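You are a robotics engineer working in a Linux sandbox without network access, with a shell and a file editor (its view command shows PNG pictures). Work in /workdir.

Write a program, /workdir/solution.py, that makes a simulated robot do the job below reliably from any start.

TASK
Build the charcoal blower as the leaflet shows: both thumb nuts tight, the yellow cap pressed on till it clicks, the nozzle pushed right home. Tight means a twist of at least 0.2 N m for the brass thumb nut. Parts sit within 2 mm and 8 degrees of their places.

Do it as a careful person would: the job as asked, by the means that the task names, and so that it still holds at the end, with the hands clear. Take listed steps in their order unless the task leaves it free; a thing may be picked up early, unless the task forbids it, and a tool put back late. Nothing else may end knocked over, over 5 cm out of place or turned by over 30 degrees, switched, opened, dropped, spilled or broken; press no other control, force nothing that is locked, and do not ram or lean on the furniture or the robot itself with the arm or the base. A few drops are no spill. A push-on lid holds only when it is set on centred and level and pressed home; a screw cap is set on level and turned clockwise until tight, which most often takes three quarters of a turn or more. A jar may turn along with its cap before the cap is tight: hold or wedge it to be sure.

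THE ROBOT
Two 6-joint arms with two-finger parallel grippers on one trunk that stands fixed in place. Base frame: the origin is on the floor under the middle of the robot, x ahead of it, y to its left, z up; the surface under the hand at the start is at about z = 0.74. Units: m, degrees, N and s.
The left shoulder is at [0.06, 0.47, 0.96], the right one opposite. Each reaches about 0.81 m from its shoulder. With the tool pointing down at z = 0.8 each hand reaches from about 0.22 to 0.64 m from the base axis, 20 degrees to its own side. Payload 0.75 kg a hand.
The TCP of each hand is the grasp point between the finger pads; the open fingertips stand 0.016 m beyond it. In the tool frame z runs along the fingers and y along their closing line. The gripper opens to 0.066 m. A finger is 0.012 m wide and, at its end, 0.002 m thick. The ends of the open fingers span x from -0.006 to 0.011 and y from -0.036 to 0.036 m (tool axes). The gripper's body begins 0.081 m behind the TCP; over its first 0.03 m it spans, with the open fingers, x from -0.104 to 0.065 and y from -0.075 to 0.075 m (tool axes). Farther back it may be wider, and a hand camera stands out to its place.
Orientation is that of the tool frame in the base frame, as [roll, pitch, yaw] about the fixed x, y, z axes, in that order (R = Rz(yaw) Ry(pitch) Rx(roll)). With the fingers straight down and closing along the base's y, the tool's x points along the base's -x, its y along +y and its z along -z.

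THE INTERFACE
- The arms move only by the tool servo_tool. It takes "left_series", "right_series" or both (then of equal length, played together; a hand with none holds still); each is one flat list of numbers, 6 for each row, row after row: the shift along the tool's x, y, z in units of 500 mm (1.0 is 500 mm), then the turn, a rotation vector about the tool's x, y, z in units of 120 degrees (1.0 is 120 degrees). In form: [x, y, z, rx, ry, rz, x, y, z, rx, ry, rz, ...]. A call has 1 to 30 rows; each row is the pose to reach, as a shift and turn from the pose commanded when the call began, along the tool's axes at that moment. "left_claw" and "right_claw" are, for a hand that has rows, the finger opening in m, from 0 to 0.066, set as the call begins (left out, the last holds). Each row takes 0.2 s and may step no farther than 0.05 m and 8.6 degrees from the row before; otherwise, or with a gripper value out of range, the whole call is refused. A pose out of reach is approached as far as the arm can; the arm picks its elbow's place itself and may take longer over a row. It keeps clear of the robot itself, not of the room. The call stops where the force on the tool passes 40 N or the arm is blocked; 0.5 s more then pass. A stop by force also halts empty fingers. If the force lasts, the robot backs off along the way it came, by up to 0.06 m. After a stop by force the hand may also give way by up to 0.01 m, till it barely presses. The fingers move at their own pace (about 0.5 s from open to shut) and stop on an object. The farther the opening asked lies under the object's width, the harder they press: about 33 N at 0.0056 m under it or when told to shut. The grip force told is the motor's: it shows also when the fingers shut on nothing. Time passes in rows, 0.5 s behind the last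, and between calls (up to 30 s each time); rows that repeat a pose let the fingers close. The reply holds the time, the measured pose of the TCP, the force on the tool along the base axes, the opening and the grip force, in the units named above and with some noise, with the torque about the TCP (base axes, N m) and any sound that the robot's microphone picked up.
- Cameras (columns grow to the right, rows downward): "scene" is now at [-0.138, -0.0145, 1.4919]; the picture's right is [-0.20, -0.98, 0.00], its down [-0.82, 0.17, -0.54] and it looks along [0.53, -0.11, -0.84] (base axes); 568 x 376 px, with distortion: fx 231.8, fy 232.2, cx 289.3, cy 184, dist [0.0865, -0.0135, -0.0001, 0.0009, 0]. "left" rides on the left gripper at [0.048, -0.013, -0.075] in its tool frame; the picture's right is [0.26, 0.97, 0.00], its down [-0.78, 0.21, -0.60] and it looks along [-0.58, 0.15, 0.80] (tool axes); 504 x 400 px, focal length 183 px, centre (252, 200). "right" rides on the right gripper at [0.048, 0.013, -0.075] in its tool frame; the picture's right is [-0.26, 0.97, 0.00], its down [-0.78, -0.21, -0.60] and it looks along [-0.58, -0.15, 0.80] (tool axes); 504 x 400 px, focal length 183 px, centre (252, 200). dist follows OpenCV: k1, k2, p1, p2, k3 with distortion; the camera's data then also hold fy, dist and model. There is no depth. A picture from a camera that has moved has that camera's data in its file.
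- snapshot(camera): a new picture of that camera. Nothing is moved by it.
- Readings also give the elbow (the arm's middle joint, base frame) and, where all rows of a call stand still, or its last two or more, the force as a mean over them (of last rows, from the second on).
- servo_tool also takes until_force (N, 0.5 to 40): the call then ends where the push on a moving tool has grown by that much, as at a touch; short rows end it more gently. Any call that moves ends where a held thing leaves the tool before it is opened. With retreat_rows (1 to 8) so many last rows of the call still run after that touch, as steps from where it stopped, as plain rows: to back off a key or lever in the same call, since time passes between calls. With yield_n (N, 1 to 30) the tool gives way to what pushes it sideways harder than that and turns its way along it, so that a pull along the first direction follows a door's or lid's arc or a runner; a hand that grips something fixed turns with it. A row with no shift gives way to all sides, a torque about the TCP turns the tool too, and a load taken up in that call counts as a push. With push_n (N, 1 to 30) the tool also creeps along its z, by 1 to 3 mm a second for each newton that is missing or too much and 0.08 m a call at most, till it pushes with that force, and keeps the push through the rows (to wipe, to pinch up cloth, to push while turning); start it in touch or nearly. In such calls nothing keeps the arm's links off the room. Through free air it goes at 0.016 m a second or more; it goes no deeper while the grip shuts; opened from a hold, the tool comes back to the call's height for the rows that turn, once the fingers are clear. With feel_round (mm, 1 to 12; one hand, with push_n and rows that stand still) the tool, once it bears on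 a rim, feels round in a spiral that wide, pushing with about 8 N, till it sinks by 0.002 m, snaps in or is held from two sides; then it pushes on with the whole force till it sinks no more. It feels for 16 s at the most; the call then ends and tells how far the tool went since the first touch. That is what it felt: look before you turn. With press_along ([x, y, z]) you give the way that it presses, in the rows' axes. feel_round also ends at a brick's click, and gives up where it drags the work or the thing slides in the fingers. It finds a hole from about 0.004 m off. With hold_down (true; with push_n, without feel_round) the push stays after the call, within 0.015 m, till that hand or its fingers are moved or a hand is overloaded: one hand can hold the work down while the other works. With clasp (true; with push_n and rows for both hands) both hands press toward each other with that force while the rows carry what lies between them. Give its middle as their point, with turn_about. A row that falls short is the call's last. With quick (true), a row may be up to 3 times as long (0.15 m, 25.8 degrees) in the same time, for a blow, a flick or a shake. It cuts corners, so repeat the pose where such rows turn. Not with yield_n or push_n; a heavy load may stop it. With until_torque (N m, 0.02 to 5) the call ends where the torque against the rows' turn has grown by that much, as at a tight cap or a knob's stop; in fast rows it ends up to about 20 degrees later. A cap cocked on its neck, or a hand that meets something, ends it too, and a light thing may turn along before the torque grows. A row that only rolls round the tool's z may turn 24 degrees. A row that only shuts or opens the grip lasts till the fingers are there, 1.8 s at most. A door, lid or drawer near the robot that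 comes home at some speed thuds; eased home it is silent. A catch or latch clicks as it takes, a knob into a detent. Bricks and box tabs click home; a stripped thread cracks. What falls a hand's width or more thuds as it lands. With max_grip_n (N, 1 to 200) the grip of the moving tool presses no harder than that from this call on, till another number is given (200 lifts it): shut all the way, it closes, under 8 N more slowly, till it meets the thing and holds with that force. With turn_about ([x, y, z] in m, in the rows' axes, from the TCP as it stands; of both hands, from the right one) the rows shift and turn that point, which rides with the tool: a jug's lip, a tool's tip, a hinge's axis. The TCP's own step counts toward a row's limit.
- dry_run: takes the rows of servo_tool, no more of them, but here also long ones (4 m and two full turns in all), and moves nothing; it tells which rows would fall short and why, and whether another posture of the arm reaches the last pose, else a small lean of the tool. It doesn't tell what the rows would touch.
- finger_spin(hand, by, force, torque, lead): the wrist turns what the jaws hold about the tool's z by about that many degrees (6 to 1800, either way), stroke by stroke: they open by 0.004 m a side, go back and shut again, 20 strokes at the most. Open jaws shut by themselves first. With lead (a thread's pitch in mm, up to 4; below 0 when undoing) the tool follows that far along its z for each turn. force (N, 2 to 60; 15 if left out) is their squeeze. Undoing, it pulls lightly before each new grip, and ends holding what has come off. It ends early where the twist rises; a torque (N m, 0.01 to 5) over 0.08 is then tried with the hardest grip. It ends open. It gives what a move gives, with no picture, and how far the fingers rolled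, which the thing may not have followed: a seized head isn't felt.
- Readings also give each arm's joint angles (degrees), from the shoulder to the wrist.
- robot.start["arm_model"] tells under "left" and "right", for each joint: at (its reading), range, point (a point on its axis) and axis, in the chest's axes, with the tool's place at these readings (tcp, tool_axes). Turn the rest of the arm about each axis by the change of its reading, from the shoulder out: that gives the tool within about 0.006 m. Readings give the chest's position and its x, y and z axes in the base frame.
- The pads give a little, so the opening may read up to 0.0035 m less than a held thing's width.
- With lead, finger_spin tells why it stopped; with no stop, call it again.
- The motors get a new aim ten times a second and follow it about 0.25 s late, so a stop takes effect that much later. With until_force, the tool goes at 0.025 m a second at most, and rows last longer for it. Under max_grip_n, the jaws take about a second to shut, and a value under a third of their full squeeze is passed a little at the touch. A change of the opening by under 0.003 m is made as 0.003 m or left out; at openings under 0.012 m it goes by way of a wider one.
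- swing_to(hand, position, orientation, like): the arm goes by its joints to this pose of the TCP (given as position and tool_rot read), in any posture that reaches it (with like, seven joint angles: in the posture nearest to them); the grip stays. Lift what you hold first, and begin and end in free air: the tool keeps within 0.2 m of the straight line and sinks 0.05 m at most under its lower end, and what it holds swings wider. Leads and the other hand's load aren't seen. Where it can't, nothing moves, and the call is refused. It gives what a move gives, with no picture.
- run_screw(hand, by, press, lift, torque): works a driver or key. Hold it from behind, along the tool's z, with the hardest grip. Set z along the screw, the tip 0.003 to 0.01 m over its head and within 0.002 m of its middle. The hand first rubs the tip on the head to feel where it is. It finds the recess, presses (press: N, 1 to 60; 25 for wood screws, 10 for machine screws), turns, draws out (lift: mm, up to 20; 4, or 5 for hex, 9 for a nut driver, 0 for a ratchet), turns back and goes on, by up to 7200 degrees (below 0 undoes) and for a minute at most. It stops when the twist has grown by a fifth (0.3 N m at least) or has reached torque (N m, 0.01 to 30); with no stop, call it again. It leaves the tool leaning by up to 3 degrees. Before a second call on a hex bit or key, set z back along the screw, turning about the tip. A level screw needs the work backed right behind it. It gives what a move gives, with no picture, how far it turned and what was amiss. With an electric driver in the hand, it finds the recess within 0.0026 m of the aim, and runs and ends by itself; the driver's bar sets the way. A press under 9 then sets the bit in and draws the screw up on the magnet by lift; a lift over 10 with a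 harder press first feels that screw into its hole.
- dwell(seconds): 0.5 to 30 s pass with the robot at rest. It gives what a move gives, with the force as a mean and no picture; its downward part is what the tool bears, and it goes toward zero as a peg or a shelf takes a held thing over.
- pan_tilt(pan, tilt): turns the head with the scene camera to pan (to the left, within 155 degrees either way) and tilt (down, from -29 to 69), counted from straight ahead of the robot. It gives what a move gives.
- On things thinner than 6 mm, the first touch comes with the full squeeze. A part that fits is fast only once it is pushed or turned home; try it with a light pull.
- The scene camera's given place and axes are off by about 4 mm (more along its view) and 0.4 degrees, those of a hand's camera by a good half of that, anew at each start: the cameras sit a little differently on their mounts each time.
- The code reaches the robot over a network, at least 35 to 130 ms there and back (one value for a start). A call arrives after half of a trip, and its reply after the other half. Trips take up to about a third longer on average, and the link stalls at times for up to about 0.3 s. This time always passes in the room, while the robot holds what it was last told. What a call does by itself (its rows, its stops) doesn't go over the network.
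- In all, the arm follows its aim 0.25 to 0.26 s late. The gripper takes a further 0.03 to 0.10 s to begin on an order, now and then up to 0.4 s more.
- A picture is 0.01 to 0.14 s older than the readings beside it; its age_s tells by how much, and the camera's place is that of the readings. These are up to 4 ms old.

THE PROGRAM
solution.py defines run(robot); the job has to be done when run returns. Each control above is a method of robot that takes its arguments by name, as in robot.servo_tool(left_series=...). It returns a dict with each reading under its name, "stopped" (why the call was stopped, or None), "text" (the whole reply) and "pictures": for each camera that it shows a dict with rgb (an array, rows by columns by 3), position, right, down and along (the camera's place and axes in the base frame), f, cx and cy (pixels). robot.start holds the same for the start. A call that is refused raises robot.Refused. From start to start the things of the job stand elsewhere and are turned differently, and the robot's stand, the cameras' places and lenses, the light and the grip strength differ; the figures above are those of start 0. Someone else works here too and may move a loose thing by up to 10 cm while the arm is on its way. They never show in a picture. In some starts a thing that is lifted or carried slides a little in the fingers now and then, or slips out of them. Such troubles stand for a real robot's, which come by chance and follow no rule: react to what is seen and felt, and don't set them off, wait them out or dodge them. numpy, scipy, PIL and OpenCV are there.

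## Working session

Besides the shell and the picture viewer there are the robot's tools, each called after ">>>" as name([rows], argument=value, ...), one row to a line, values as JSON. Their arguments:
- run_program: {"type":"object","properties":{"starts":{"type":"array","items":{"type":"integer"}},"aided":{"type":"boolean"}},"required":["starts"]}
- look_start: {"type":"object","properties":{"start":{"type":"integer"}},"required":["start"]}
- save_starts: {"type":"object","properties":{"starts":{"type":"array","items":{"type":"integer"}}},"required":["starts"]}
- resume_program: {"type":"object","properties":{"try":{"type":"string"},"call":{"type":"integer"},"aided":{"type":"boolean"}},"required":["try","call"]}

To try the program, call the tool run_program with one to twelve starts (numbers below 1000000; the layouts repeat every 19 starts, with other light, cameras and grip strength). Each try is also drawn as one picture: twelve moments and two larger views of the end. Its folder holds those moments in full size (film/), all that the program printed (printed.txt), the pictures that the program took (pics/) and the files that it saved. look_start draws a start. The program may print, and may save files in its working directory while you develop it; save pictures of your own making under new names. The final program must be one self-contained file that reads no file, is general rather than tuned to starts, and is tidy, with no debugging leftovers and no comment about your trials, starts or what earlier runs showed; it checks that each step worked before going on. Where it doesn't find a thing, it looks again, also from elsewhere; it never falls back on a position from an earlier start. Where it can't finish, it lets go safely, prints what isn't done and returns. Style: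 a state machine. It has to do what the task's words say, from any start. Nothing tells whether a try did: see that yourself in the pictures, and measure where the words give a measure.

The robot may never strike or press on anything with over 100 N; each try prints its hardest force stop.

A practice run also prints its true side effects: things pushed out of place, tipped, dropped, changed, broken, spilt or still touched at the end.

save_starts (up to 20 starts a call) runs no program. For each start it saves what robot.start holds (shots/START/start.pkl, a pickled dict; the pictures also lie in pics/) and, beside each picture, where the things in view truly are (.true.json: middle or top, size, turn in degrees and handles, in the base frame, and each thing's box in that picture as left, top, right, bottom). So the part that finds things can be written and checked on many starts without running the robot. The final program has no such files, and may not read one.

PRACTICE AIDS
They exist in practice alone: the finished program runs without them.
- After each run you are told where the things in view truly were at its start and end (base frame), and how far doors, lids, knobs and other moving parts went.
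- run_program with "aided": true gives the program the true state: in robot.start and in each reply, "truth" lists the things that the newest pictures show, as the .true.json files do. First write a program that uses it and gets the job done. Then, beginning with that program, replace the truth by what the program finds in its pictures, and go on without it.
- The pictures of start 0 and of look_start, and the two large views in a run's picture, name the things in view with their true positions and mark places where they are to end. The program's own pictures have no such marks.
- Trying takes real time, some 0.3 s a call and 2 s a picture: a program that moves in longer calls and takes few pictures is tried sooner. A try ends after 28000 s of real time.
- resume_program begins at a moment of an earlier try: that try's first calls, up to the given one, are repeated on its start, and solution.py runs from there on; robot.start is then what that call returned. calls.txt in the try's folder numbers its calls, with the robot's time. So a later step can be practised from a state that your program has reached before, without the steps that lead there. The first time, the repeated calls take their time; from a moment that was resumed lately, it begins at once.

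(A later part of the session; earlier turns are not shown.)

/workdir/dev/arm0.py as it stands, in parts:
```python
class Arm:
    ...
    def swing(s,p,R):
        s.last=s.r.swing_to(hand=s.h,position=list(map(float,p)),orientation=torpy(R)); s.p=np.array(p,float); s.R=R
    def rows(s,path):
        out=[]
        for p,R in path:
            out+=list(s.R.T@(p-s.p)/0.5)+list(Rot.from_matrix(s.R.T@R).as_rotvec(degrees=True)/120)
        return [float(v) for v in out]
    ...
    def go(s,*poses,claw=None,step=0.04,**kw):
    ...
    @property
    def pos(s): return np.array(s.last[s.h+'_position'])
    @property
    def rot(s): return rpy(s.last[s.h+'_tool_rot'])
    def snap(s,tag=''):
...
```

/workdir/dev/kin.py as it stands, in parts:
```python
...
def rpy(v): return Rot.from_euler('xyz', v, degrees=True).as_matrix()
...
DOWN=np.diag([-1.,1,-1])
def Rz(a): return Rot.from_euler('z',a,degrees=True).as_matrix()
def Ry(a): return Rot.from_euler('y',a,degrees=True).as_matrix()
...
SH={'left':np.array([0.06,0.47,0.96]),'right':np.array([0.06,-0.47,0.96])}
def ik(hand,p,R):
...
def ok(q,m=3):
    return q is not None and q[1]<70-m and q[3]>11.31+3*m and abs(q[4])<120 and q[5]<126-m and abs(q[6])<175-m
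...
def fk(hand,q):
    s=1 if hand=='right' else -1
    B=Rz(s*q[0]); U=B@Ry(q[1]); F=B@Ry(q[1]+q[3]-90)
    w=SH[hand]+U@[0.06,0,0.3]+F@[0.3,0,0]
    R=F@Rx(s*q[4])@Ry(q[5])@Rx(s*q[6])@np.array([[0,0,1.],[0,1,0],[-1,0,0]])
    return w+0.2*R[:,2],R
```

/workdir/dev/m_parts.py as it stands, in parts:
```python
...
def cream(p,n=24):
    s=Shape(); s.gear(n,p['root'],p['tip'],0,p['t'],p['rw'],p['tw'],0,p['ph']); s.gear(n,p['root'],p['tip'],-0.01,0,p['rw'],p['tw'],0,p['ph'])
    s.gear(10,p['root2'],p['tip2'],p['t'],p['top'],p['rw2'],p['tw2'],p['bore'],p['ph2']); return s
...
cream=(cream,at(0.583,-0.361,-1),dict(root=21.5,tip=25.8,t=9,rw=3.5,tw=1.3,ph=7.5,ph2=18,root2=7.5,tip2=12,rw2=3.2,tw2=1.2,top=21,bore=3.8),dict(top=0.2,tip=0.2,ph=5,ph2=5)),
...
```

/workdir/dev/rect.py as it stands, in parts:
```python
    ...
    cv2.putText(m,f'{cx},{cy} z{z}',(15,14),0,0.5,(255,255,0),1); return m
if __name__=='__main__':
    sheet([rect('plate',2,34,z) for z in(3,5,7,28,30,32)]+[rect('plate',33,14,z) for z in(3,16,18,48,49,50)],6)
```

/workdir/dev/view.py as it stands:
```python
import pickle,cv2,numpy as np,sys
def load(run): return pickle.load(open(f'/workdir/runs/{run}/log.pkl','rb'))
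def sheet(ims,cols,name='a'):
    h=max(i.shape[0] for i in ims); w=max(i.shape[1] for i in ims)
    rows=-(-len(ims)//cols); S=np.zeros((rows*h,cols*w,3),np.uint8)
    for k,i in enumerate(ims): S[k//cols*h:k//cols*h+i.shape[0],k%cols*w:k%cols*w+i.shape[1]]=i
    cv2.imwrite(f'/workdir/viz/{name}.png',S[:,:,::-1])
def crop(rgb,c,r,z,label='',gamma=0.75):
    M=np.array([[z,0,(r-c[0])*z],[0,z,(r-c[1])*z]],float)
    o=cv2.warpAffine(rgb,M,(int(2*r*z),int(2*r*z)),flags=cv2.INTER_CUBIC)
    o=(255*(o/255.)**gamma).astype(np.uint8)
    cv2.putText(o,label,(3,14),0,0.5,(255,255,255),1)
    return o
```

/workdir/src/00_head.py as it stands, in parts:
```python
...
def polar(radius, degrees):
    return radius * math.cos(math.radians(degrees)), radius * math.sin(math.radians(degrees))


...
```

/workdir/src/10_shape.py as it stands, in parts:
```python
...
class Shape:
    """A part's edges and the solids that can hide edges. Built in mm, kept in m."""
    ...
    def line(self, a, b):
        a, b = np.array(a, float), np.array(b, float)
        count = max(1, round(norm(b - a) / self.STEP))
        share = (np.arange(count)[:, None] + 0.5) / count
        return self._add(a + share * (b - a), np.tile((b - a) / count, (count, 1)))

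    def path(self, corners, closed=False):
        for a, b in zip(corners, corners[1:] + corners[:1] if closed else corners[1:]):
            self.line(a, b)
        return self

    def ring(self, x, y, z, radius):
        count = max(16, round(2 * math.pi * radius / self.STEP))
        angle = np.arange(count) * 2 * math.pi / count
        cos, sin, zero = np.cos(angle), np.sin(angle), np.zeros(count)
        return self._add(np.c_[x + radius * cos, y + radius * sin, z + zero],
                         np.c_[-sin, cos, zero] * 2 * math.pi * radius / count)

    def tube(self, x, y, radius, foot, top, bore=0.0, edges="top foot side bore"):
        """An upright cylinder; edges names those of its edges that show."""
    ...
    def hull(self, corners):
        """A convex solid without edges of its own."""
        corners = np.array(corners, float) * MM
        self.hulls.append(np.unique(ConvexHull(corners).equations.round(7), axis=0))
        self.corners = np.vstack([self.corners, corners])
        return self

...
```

View /workdir/viz/a.png

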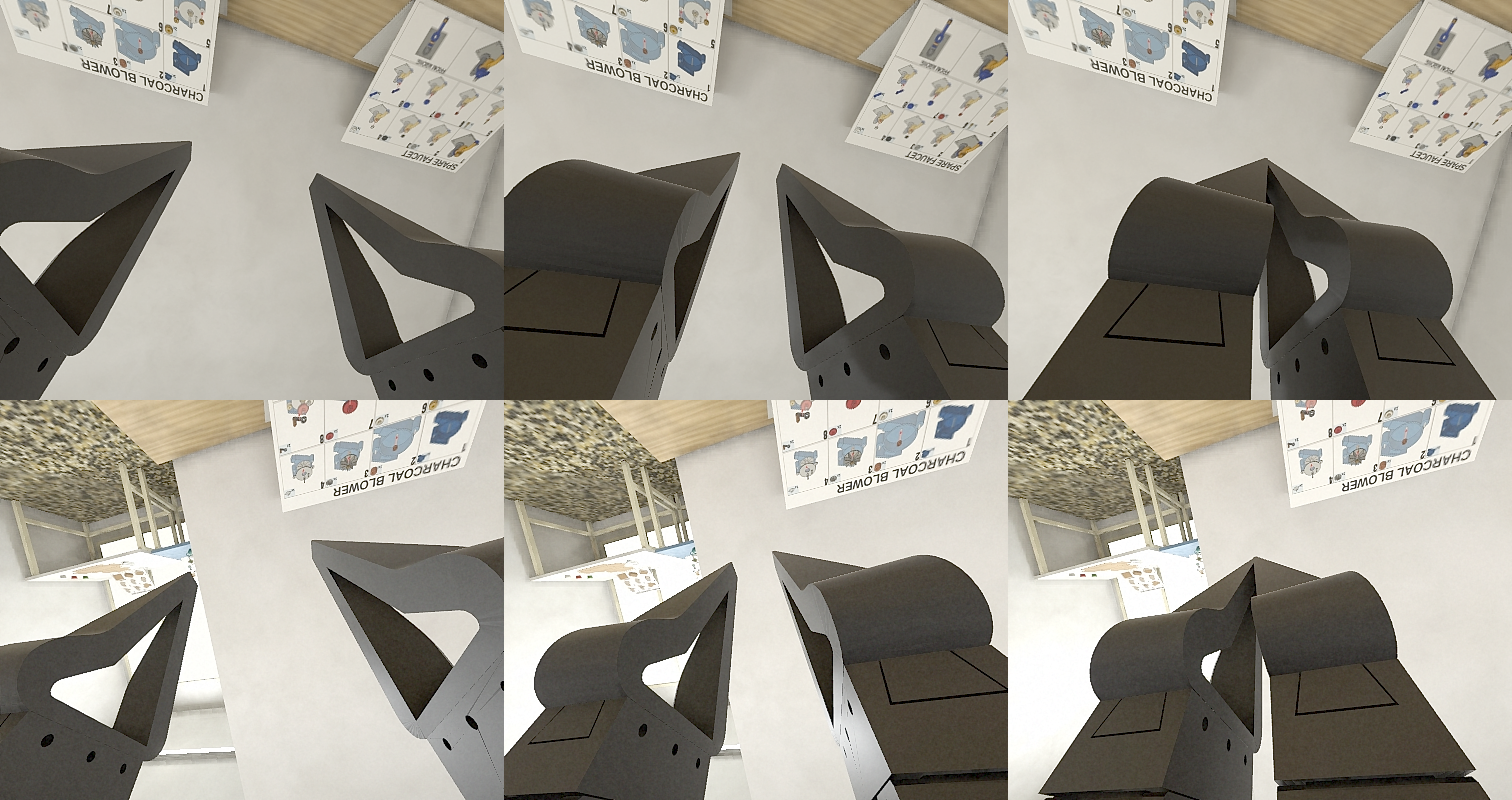

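```bash
cd /workdir
cat dev/kin.py dev/arm0.py > solution.py; cat >> solution.py <<'EOF'
def run(robot):
    A={h:Arm(robot,h) for h in('left','right')}
    home={'left':[0.3,0.4,1.0],'right':[0.3,-0.4,1.0]}
    for h in A: A[h].swing(home[h],DOWN)
    rng=np.random.default_rng(1); data=[]
    for h,sg in(('right',-1),('left',1)):
        a=A[h]
        for k,(x,y,z,tilt) in enumerate([(0.50,0.10,0.88,20),(0.36,0.0,0.86,0),(0.33,0.25,0.86,0),(0.68,0.3,0.85,40),(0.42,0.05,0.86,-10)]):
            y*=sg; head=math.degrees(math.atan2(y-SH[h][1],x-0.06)); R=Rz(head)@Ry(-tilt)@Rz(60 if k==4 else 0)@DOWN
            p=np.array([x,y,z])
            if not ok(ik(h,p,R)): print('no',h,k); continue
            a.go((p,R)); q0=ik(h,p,R); d=np.zeros(7); v=np.ones(7); amp=np.array([1,1.8,0,1.6,1.5,1.2,1.2])
            for n in range(70 if k<2 else 35):
                d=d+v*rng.uniform(0.03,0.3,7)*amp; v=np.where(np.abs(d)>amp*rng.uniform(0.7,1.3,7),-np.sign(d),v)
                P,Q=fk(h,q0+d); a.last=robot.servo_tool(**{h+'_series':a.rows([(P,Q)])}); a.p,a.R=P,Q
                rec=dict(h=h,k=k,q=q0+d,read={u:w for u,w in a.last.items() if u not in('pictures','text')})
                if k==0 and h=='right' and n<45:
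                    rec['read2']={u:w for u,w in robot.dwell(seconds=0.5).items() if u!='text'}; r=robot.snapshot(camera=h); rec['pic']=r['pictures'][h]; rec['truth']=r['truth']
                data.append(rec)
        a.go((home[h],DOWN))
    pickle.dump(data,open('log.pkl','wb'))
EOF
```

```text
(no output)
```

>>> run_program(starts=[0,2,6], aided=true)

```text
start 0: the program ran to its end; ended at 470 s after 594 calls; force stops 0; side effects: none; picture: runs/008_start0/film.png
truly, at the start (base frame, m): bronze bush middle [0.462, -0.37, 0.745], turned -42.0 degrees; fan wheel middle [0.338, 0.226, 0.761], turned 71.0 degrees; blower side plate middle [0.589, 0.18, 0.765], turned -90.0 degrees; cream double gear middle [0.379, -0.292, 0.75], turned 47.0 degrees; red crank gear middle [0.595, -0.232, 0.75], turned -54.0 degrees; blower crank middle [0.375, -0.184, 0.761], turned -137.0 degrees; blower nozzle middle [0.686, -0.201, 0.757], turned -80.0 degrees; brass thumb nut middle [0.389, 0.079, 0.747], turned -101.0 degrees; brass thumb nut middle [0.443, 0.112, 0.747], turned -70.0 degrees; yellow crank cap middle [0.445, -0.021, 0.747], turned 111.0 degrees; blue blower case middle [0.587, -0.045, 0.77], turned -90.0 degrees
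truly, at the end (base frame, m): bronze bush middle [0.462, -0.37, 0.745], turned -42.0 degrees; fan wheel middle [0.338, 0.226, 0.761], turned 71.0 degrees; blower side plate middle [0.589, 0.18, 0.765], turned -90.0 degrees; cream double gear middle [0.379, -0.292, 0.75], turned 47.0 degrees; red crank gear middle [0.595, -0.232, 0.75], turned -54.0 degrees; blower crank middle [0.375, -0.184, 0.761], turned -137.0 degrees; blower nozzle middle [0.686, -0.201, 0.757], turned -80.0 degrees; brass thumb nut middle [0.389, 0.079, 0.747], turned -101.0 degrees; brass thumb nut middle [0.443, 0.112, 0.747], turned -70.0 degrees; yellow crank cap middle [0.445, -0.021, 0.747], turned 111.0 degrees; blue faucet lever middle [0.478, 0.502, 0.746], turned -140.0 degrees; blue gland nut middle [0.46, 0.59, 0.748], turned -90.0 degrees; brass spindle middle [0.57, 0.51, 0.766], turned -90.0 degrees; black seat ring middle [0.55, 0.58, 0.745], turned -90.0 degrees

start 2: the program ran to its end; ended at 486 s after 594 calls; force stops 0; side effects: none; picture: runs/008_start2/film.png
truly, at the start (base frame, m): bronze bush middle [0.429, 0.118, 0.745], turned -61.0 degrees; fan wheel middle [0.552, 0.271, 0.761], turned 41.0 degrees; blower side plate middle [0.749, 0.294, 0.765], turned 143.0 degrees; cream double gear middle [0.446, -0.178, 0.75], turned -80.0 degrees; red crank gear middle [0.296, -0.154, 0.75], turned -137.0 degrees; blower crank middle [0.608, -0.243, 0.761], turned -27.0 degrees; blower nozzle middle [0.488, -0.37, 0.757], turned -64.0 degrees; brass thumb nut middle [0.378, 0.082, 0.747], turned 15.0 degrees; brass thumb nut middle [0.472, -0.089, 0.747], turned 19.0 degrees; yellow crank cap middle [0.472, -0.238, 0.747], turned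 172.0 degrees; blue blower case middle [0.587, -0.045, 0.77], turned -90.0 degrees
truly, at the end (base frame, m): bronze bush middle [0.429, 0.118, 0.745], turned -61.0 degrees; fan wheel middle [0.552, 0.271, 0.761], turned 41.0 degrees; blower side plate middle [0.749, 0.294, 0.765], turned 143.0 degrees; cream double gear middle [0.446, -0.178, 0.75], turned -80.0 degrees; red crank gear middle [0.296, -0.154, 0.75], turned -137.0 degrees; blower crank middle [0.608, -0.243, 0.761], turned -27.0 degrees; blower nozzle middle [0.488, -0.37, 0.757], turned -64.0 degrees; brass thumb nut middle [0.378, 0.082, 0.747], turned 15.0 degrees; brass thumb nut middle [0.472, -0.089, 0.747], turned 19.0 degrees; yellow crank cap middle [0.472, -0.238, 0.747], turned 172.0 degrees; blue faucet lever middle [0.478, 0.502, 0.746], turned -140.0 degrees; blue gland nut middle [0.46, 0.59, 0.748], turned -90.0 degrees; brass spindle middle [0.57, 0.51, 0.766], turned -90.0 degrees

start 6: the program ran to its end; ended at 475 s after 594 calls; force stops 0; side effects: none; picture: runs/008_start6/film.png
truly, at the start (base frame, m): bronze bush middle [0.614, -0.203, 0.745], turned 137.0 degrees; fan wheel middle [0.431, 0.202, 0.761], turned 63.0 degrees; blower side plate middle [0.634, 0.318, 0.765], turned 169.0 degrees; cream double gear middle [0.546, -0.19, 0.75], turned 19.0 degrees; red crank gear middle [0.279, -0.288, 0.75], turned 39.0 degrees; blower crank middle [0.312, -0.159, 0.761], turned 167.0 degrees; blower nozzle middle [0.618, -0.33, 0.757], turned 31.0 degrees; brass thumb nut middle [0.344, 0.072, 0.747], turned 87.0 degrees; brass thumb nut middle [0.415, 0.084, 0.747], turned 106.0 degrees; yellow crank cap middle [0.465, -0.146, 0.747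], turned -33.0 degrees; blue blower case middle [0.587, -0.045, 0.77], turned -90.0 degrees
truly, at the end (base frame, m): fan wheel middle [0.431, 0.202, 0.761], turned 63.0 degrees; blower side plate middle [0.634, 0.318, 0.765], turned 169.0 degrees; cream double gear middle [0.546, -0.19, 0.75], turned 19.0 degrees; red crank gear middle [0.279, -0.288, 0.75], turned 39.0 degrees; blower crank middle [0.312, -0.159, 0.761], turned 167.0 degrees; blower nozzle middle [0.618, -0.33, 0.757], turned 31.0 degrees; brass thumb nut middle [0.344, 0.072, 0.747], turned 87.0 degrees; brass thumb nut middle [0.415, 0.084, 0.747], turned 106.0 degrees; yellow crank cap middle [0.465, -0.146, 0.747], turned -33.0 degrees; blue faucet lever middle [0.478, 0.502, 0.746], turned -140.0 degrees; blue gland nut middle [0.46, 0.59, 0.748], turned -90.0 degrees; brass spindle middle [0.57, 0.51, 0.766], turned -90.0 degrees
```

```bash
ls /workdir/runs
```

```text
002_start1
003_start0
004_start4
005_start4
006_start4
007_start4
008_start0
008_start2
008_start6
```

```bash
cd /workdir; python3 -c "import matplotlib; print(matplotlib.__version__)"; pip list 2>/dev/null | head -30; cat > src/20_parts.py <<'EOF'

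# ---------------------------------------------------------------- the kit
# Each part's frame has its origin in the middle of its underside, z up. The case's x points
# from its pin to its foot, and its outlet lies along -y.

STUDS = (polar(72, 145.1), polar(72, -59.15))
SHORT_AXLE, TALL_AXLE = polar(34.15, 89.9), polar(35.5, 23.35)


def add_pin(shape, x, y, radius, foot, top):
    shape.tube(x, y, radius, foot, top - 1, edges="side").ring(x, y, top, radius - 0.9)


def case_shape():
    shape = Shape().tube(0, 0, 60, 0, 39.6, bore=55).tube(0, 0, 55, 0, 4.8, edges="top")
    add_pin(shape, 0, 0, 3.5, 4.8, 59.5)
    for x, y in STUDS:
        shape.tube(x, y, 12.95, 0, 39.8).tube(x, y, 2.9, 39.8, 55.9, edges="top side")
    shape.box((78.6, 85.9), (-51.5, 51.5), (0, 38.5))
    neck = [(55.5, -22), (78.6, -22), (78.6, 22), (55.5, 22)]
    outlet = [(-57, -20), (-57, -84.8), (-23.3, -84.8), (-23.3, -52)]
    shape.path([(*p, 32.2) for p in neck]).hull([(*p, z) for p in neck for z in (0, 32.2)])
    shape.path([(*p, 0) for p in outlet]).path([(*p, 39) for p in outlet])
    for p in outlet[1:3]:
        shape.line((*p, 0), (*p, 39))
    shape.hull([(*p, z) for p in outlet for z in (0, 39)])
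    return shape.box((-55.1, -25), (-110.1, -84.8), (4.5, 34.5))
EOF
cat > dev/ident.py <<'EOF'
from mfit import *
exec(open('/workdir/src/20_parts.py').read())
import kin
def plot(series,w=380,h=230,label=''):
    im=np.full((h,w,3),255,np.uint8); allv=np.concatenate([np.array(s) for s in series]); lo,hi=allv.min(0),allv.max(0)
    for s,c in zip(series,[(0,0,220),(220,0,0),(0,150,0),(0,0,0),(200,0,200)]):
        p=((np.array(s)-lo)/(hi-lo+1e-9)*[w-10,-(h-30)]+[5,h-5]).astype(np.int32); cv2.polylines(im,[p],False,c,1,cv2.LINE_AA)
        for q in p: cv2.circle(im,tuple(map(int,q)),1,c,-1)
    cv2.putText(im,f'{label} x{lo[0]:.1f}..{hi[0]:.1f} y{lo[1]:.2f}..{hi[1]:.2f}',(3,14),0,0.45,(0,0,0)); return im
def qmeas(h,r): return kin.ik(h,np.array(r[h+'_position']),kin.rpy(r[h+'_tool_rot']))
if __name__=='__main__':
    ims=[]; ims2=[]
    for run in ['008_start0','008_start2','008_start6']:
        D=load(run); print(run)
        for h in('right','left'):
            for k in range(5):
                d=[x for x in D if x['h']==h and x['k']==k]
                if not d: continue
                c=np.array([x['q'] for x in d]); q=np.array([qmeas(h,x['read']) for x in d]); o=[]
                for j in(0,1,3,4,5,6):
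                    e=(q-c)[1:,j]; m=np.diff(q[:,j]); up=e[(m>0.12)&(np.diff(c[:,j])>0)]; dn=e[(m<-0.12)&(np.diff(c[:,j])<0)]
                    o.append('%5.2f~%.2f(%.2f)'%((np.median(up)+np.median(dn))/2,(np.median(dn)-np.median(up))/2,(np.std(up)+np.std(dn))/2))
                print(h[0],k,*o,c[0][[1,3,5]].round(0))
                if h=='right' and k==1 and run[-1]!='6': ims+=[plot([np.c_[c[:,j],q[:,j]]],label=f'j{j}') for j in(0,1,3,5)]
    sheet(ims,4)
EOF
cd dev; python3 ident.py 2>/dev/null
```

```text
008_start0
r 0  0.00~0.23(0.09)  1.25~0.82(0.15)  0.63~0.29(0.23)  0.02~0.03(0.15)  0.13~0.02(0.21)  0.06~0.22(0.17) [36. 74. 51.]
r 1 -0.06~0.25(0.06)  1.52~0.93(0.17)  0.44~0.26(0.25) -0.06~0.15(0.12)  0.08~0.04(0.22) -0.06~0.25(0.13) [48. 53. 79.]
r 2 -0.03~0.18(0.10)  1.00~0.61(0.09)  0.25~0.44(0.12) -0.04~0.03(0.10)  0.14~0.02(0.14)  0.06~0.17(0.16) [ 11. 118.  52.]
r 3  0.03~0.26(0.07)  1.53~0.93(0.09)  0.36~0.32(0.21) -0.24~-0.20(0.31)  0.30~0.13(0.23)  0.18~-0.06(0.30) [43. 75. 23.]
r 4 -0.11~0.28(0.07)  1.70~0.69(0.45)  0.23~-0.02(0.46) -0.07~0.08(0.08)  0.13~-0.12(0.28) -0.11~0.29(0.10) [59. 32. 99.]
l 0 -0.00~0.26(0.09)  1.28~0.82(0.11)  0.61~0.29(0.20)  0.05~0.06(0.22)  0.02~-0.02(0.21) -0.08~0.03(0.17) [36. 74. 51.]
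l 1  0.01~0.34(0.07)  1.45~0.84(0.14)  0.48~0.15(0.27) -0.05~0.09(0.10) -0.03~-0.05(0.25)  0.03~0.14(0.12) [48. 53. 79.]
l 2  0.10~0.30(0.08)  0.76~0.47(0.14)  0.45~0.44(0.18) -0.02~0.02(0.15) -0.08~0.07(0.11)  0.01~0.04(0.15) [ 11. 118.  52.]
l 3  0.08~0.30(0.06)  1.34~0.82(0.10)  0.61~0.48(0.23) -0.18~-0.22(0.33)  0.24~-0.06(0.15)  0.13~-0.11(0.40) [43. 75. 23.]
l 4  0.10~0.33(0.06)  1.56~0.75(0.29)  0.13~-0.55(0.39)  0.00~0.06(0.10)  0.20~-0.16(0.34)  0.04~0.19(0.10) [59. 33. 99.]
008_start2
r 0 -0.00~0.30(0.09)  1.34~0.78(0.16)  0.52~0.44(0.28)  0.03~0.09(0.15)  0.07~-0.09(0.20)  0.00~0.18(0.19) [36. 74. 51.]
r 1 -0.03~0.25(0.06)  1.50~0.74(0.19)  0.34~0.10(0.34) -0.02~0.05(0.10)  0.16~-0.09(0.23)  0.03~0.26(0.14) [48. 53. 79.]
r 2 -0.08~0.26(0.06)  1.01~0.45(0.13)  0.21~0.50(0.10) -0.14~0.08(0.09)  0.07~0.07(0.15) -0.01~0.29(0.12) [ 11. 118.  52.]
r 3  0.01~0.30(0.06)  1.73~0.78(0.12)  0.20~0.36(0.23) -0.10~-0.13(0.31)  0.36~0.06(0.20)  0.08~-0.13(0.20) [43. 75. 23.]
r 4 -0.09~0.31(0.08)  1.59~0.49(0.33)  0.22~-0.13(0.57) -0.05~0.10(0.11)  0.04~-0.05(0.34) -0.04~0.22(0.10) [59. 32. 99.]
l 0 -0.02~0.27(0.06)  1.33~0.74(0.14)  0.65~0.19(0.22)  0.04~0.07(0.14)  0.04~-0.15(0.20) -0.10~0.08(0.16) [36. 74. 51.]
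l 1  0.01~0.32(0.08)  1.54~0.75(0.17)  0.37~0.31(0.31) -0.03~0.08(0.12)  0.08~0.07(0.24)  0.02~0.17(0.12) [48. 53. 79.]
l 2  0.10~0.23(0.10)  0.79~0.52(0.13)  0.52~0.35(0.17)  0.01~0.16(0.14) -0.08~0.19(0.17) -0.02~-0.03(0.14) [ 11. 118.  52.]
l 3  0.04~0.22(0.07)  1.32~0.84(0.12)  0.51~0.40(0.19) -0.05~0.11(0.31)  0.15~-0.03(0.17)  0.02~-0.24(0.30) [43. 75. 23.]
l 4  0.08~0.29(0.06)  1.71~0.58(0.33)  0.22~-0.29(0.44)  0.08~0.15(0.12) -0.09~0.01(0.30)  0.05~0.17(0.10) [59. 33. 99.]
008_start6
r 0  0.00~0.37(0.08)  1.34~0.77(0.10)  0.54~0.29(0.16)  0.04~0.05(0.16)  0.08~-0.03(0.17)  0.07~0.26(0.16) [36. 74. 51.]
r 1 -0.05~0.34(0.05)  1.52~0.86(0.16)  0.36~0.16(0.28) -0.01~0.10(0.10)  0.09~-0.04(0.23)  0.00~0.26(0.15) [48. 53. 79.]
r 2 -0.02~0.32(0.07)  0.94~0.63(0.07)  0.27~0.21(0.11) -0.05~0.13(0.15)  0.04~0.09(0.14) -0.08~0.18(0.17) [ 11. 118.  52.]
r 3  0.02~0.37(0.06)  1.52~0.82(0.08)  0.27~0.23(0.13) -0.10~-0.02(0.31)  0.33~0.12(0.16)  0.12~0.01(0.19) [43. 75. 23.]
r 4 -0.08~0.33(0.05)  1.67~0.75(0.28)  0.07~-0.09(0.35)  0.02~0.17(0.11)  0.07~-0.19(0.23) -0.01~0.26(0.14) [59. 32. 99.]
l 0 -0.00~0.22(0.07)  1.30~0.83(0.11)  0.55~0.34(0.20)  0.02~0.02(0.16)  0.06~-0.01(0.20)  0.03~0.09(0.18) [36. 74. 51.]
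l 1  0.04~0.21(0.06)  1.38~0.88(0.15)  0.47~0.23(0.30)  0.02~0.12(0.10) -0.02~0.05(0.22) -0.03~0.19(0.10) [48. 53. 79.]
l 2  0.10~0.17(0.09)  0.70~0.59(0.11)  0.42~0.37(0.14) -0.02~0.13(0.13) -0.01~0.05(0.11) -0.02~0.12(0.15) [ 11. 118.  52.]
l 3  0.11~0.19(0.05)  1.30~0.87(0.08)  0.64~0.41(0.14) -0.17~-0.13(0.22)  0.19~0.01(0.16)  0.29~-0.06(0.32) [43. 75. 23.]
l 4  0.09~0.22(0.06)  1.68~0.84(0.34)  0.10~0.01(0.24) -0.01~0.10(0.10)  0.13~-0.08(0.26)  0.07~0.20(0.09) [59. 33. 99.]Traceback (most recent call last):
  File "<string>", line 1, in <module>
    import matplotlib; print(matplotlib.__version__)
    ^^^^^^^^^^^^^^^^^
ModuleNotFoundError: No module named 'matplotlib'
```

View /workdir/viz/a.png

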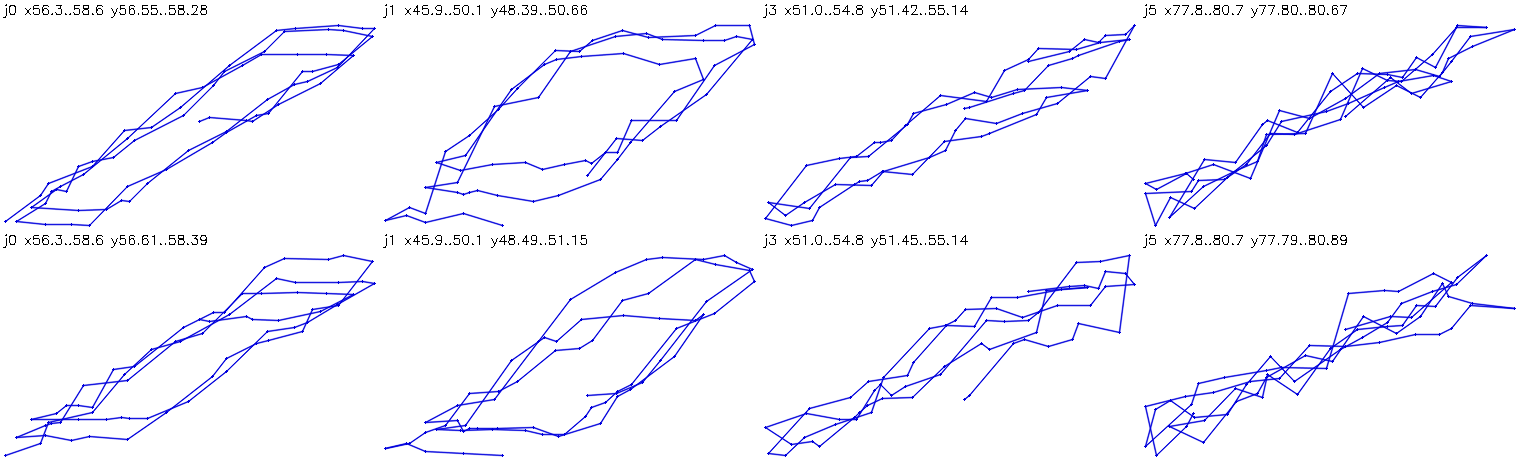

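```bash
cd /workdir && ls && wc -l src/*.py dev/*.py && cat src/00_head.py src/10_shape.py
```

```text
dev
pics
runs
shots
solution.py
src
start0
viz
   92 src/00_head.py
  126 src/10_shape.py
   27 src/20_parts.py
  192 src/30_fit.py
   51 dev/arm0.py
   44 dev/ba.py
   25 dev/ident.py
   37 dev/kin.py
   26 dev/m_case.py
   68 dev/m_parts.py
   59 dev/mfit.py
   14 dev/rect.py
   13 dev/view.py
  774 total
import math

import cv2
import numpy as np
from scipy.spatial import ConvexHull
from scipy.spatial.transform import Rotation

MM = 1e-3
UP = np.array([0.0, 0.0, 1.0])


# ---------------------------------------------------------------- poses (4 x 4)

def pose(position=(0, 0, 0), rotation=None):
    result = np.eye(4)
    result[:3, 3] = position
    if rotation is not None:
        result[:3, :3] = rotation
    return result


def turn(axis, degrees):
    """Rotation matrix about 'x', 'y' or 'z'."""
    c, s = math.cos(math.radians(degrees)), math.sin(math.radians(degrees))
    i, j = {"x": (1, 2), "y": (2, 0), "z": (0, 1)}[axis]
    result = np.eye(3)
    result[i, i], result[i, j], result[j, i], result[j, j] = c, -s, s, c
    return result


def level(x, y, z, yaw=0.0):
    return pose((x, y, z), turn("z", yaw))


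def inverse(t):
    return pose(-t[:3, :3].T @ t[:3, 3], t[:3, :3].T)


def apply(t, points):
    return np.asarray(points, float) @ t[:3, :3].T + t[:3, 3]


def shifted(t, offset):
    return pose(t[:3, 3] + offset, t[:3, :3])


def rotvec(rotation):
    return Rotation.from_matrix(rotation).as_rotvec()


def rotation_of(vector):
    return Rotation.from_rotvec(vector).as_matrix()


def twist_between(a, b):
    """Shift and rotation vector that lead from a to b, in a's axes."""
    step = inverse(a) @ b
    return np.concatenate([step[:3, 3], rotvec(step[:3, :3])])


def moved_by(t, twist):
    return t @ pose(twist[:3], rotation_of(twist[3:]))


def yaw_of(t):
    return math.degrees(math.atan2(t[1, 0], t[0, 0]))


def tilt_of(t):
    return math.degrees(math.acos(min(1.0, t[2, 2])))


def heading(vector):
    return math.degrees(math.atan2(vector[1], vector[0]))


def wrap(degrees, period=360.0):
    return (degrees + period / 2) % period - period / 2


def polar(radius, degrees):
    return radius * math.cos(math.radians(degrees)), radius * math.sin(math.radians(degrees))


def norm(vector):
    return float(np.linalg.norm(vector))


def spread(shift_mm, turn_degrees):
    """Standard deviations of a pose; each argument is one number or three."""
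    return np.concatenate([np.ones(3) * shift_mm * MM, np.radians(np.ones(3) * turn_degrees)])


# ---------------------------------------------------------------- shapes

class Shape:
    """A part's edges and the solids that can hide edges. Built in mm, kept in m."""

    STEP = 1.5

    def __init__(self):
        self.points = np.zeros((0, 3))
        self.strokes = np.zeros((0, 3))
        self.posts = []
        self.tubes = []
        self.hulls = []
        self.corners = np.zeros((0, 3))

    def _add(self, points, strokes):
        self.points = np.vstack([self.points, points * MM])
        self.strokes = np.vstack([self.strokes, strokes * MM])
        return self

    def line(self, a, b):
        a, b = np.array(a, float), np.array(b, float)
        count = max(1, round(norm(b - a) / self.STEP))
        share = (np.arange(count)[:, None] + 0.5) / count
        return self._add(a + share * (b - a), np.tile((b - a) / count, (count, 1)))

    def path(self, corners, closed=False):
        for a, b in zip(corners, corners[1:] + corners[:1] if closed else corners[1:]):
            self.line(a, b)
        return self

    def ring(self, x, y, z, radius):
        count = max(16, round(2 * math.pi * radius / self.STEP))
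        angle = np.arange(count) * 2 * math.pi / count
        cos, sin, zero = np.cos(angle), np.sin(angle), np.zeros(count)
        return self._add(np.c_[x + radius * cos, y + radius * sin, z + zero],
                         np.c_[-sin, cos, zero] * 2 * math.pi * radius / count)

    def tube(self, x, y, radius, foot, top, bore=0.0, edges="top foot side bore"):
        """An upright cylinder; edges names those of its edges that show."""
        self.tubes.append(np.array([x, y, radius, foot, top, bore]) * MM)
        rim = [np.add((x, y), polar(radius, a)) for a in range(0, 360, 30)]
        self.corners = np.vstack([self.corners, np.array([(*p, z) for p in rim for z in (foot, top)]) * MM])
        if "top" in edges:
            self.ring(x, y, top, radius)
        if "foot" in edges:
            self.ring(x, y, foot, radius)
        if "side" in edges:
            self.posts.append(np.array([x, y, radius, foot, top]) * MM)
        if "bore" in edges and bore:
            self.ring(x, y, top, bore)
        return self

    def hull(self, corners):
        """A convex solid without edges of its own."""
        corners = np.array(corners, float) * MM
        self.hulls.append(np.unique(ConvexHull(corners).equations.round(7), axis=0))
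        self.corners = np.vstack([self.corners, corners])
        return self

    def loft(self, first, second):
        """A convex solid between two polygons, with all its edges."""
        self.path(first, closed=True).path(second, closed=True)
        for a, b in zip(first, second):
            self.line(a, b)
        return self.hull(first + second)

    def box(self, xs, ys, zs):
        plan = [(xs[0], ys[0]), (xs[1], ys[0]), (xs[1], ys[1]), (xs[0], ys[1])]
        return self.loft([(*p, zs[0]) for p in plan], [(*p, zs[1]) for p in plan])

    def gear(self, teeth, root, tip, foot, top, root_width, tip_width, bore=0.0, phase=0.0):
        """A spur gear with a tooth at the angle phase."""
        outline = []
        for k in range(teeth):
            axes = turn("z", phase + 360 * k / teeth)
            for radius, side in ((root, -root_width), (tip, -tip_width), (tip, tip_width), (root, root_width)):
                outline.append(tuple(axes @ (radius, side / 2, top)))
        self.path(outline, closed=True)
        return self.tube(0, 0, (root + tip) / 2, foot, top, bore, edges="bore")

    def edges(self, eye):
        """All edge points and their strokes, with the outlines that cylinders show to the eye."""
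        points, strokes = [self.points], [self.strokes]
        for x, y, radius, foot, top in self.posts:
            distance = math.hypot(eye[0] - x, eye[1] - y)
            count = max(1, round((top - foot) / MM / self.STEP))
            heights = foot + (np.arange(count) + 0.5) * (top - foot) / count
            swing = math.acos(min(1.0, radius / max(distance, 1e-9)))
            for side in (-swing, swing):
                angle = math.atan2(eye[1] - y, eye[0] - x) + side
                foot_point = x + radius * math.cos(angle), y + radius * math.sin(angle)
                points.append(np.c_[np.tile(foot_point, (count, 1)), heights])
                strokes.append(np.tile((0, 0, (top - foot) / count * (swing > 0)), (count, 1)))
        return np.vstack(points), np.vstack(strokes)

    def hides(self, points, eye, swell=-0.15 * MM):
        """Which of the points a solid, grown by swell, hides from the eye."""
        ray = eye - points
        hidden = np.zeros(len(points), bool)
        flat = np.maximum((ray[:, :2] ** 2).sum(1), 1e-12)
        rise = np.where(np.abs(ray[:, 2]) < 1e-9, 1e-9, ray[:, 2])
        for x, y, radius, foot, top, bore in self.tubes:
            offset = points[:, :2] - (x, y)
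            middle = -(offset * ray[:, :2]).sum(1) / flat
            miss = (offset ** 2).sum(1) / flat - middle ** 2
            half = np.sqrt(np.maximum((radius + swell) ** 2 / flat - miss, 0))
            low, high = (foot - swell - points[:, 2]) / rise, (top + swell - points[:, 2]) / rise
            enter = np.maximum(np.maximum(np.minimum(low, high), middle - half), 0)
            leave = np.minimum(np.minimum(np.maximum(low, high), middle + half), 1)
            hit = enter < leave
            if bore:
                half = np.sqrt(np.maximum((bore - swell) ** 2 / flat - miss, 0))
                hit &= (enter < middle - half) | (leave > middle + half)
            hidden |= hit
        for planes in self.hulls:
            height = points @ planes[:, :3].T + planes[:, 3] - swell
            rate = ray @ planes[:, :3].T
            rate = np.where(np.abs(rate) < 1e-12, 1e-12, rate)
            crossing = -height / rate
            enter = np.where(rate < 0, crossing, 0).max(1).clip(0)
            leave = np.where(rate > 0, crossing, 1).min(1).clip(None, 1)
            hidden |= enter < leave
        return hidden
```

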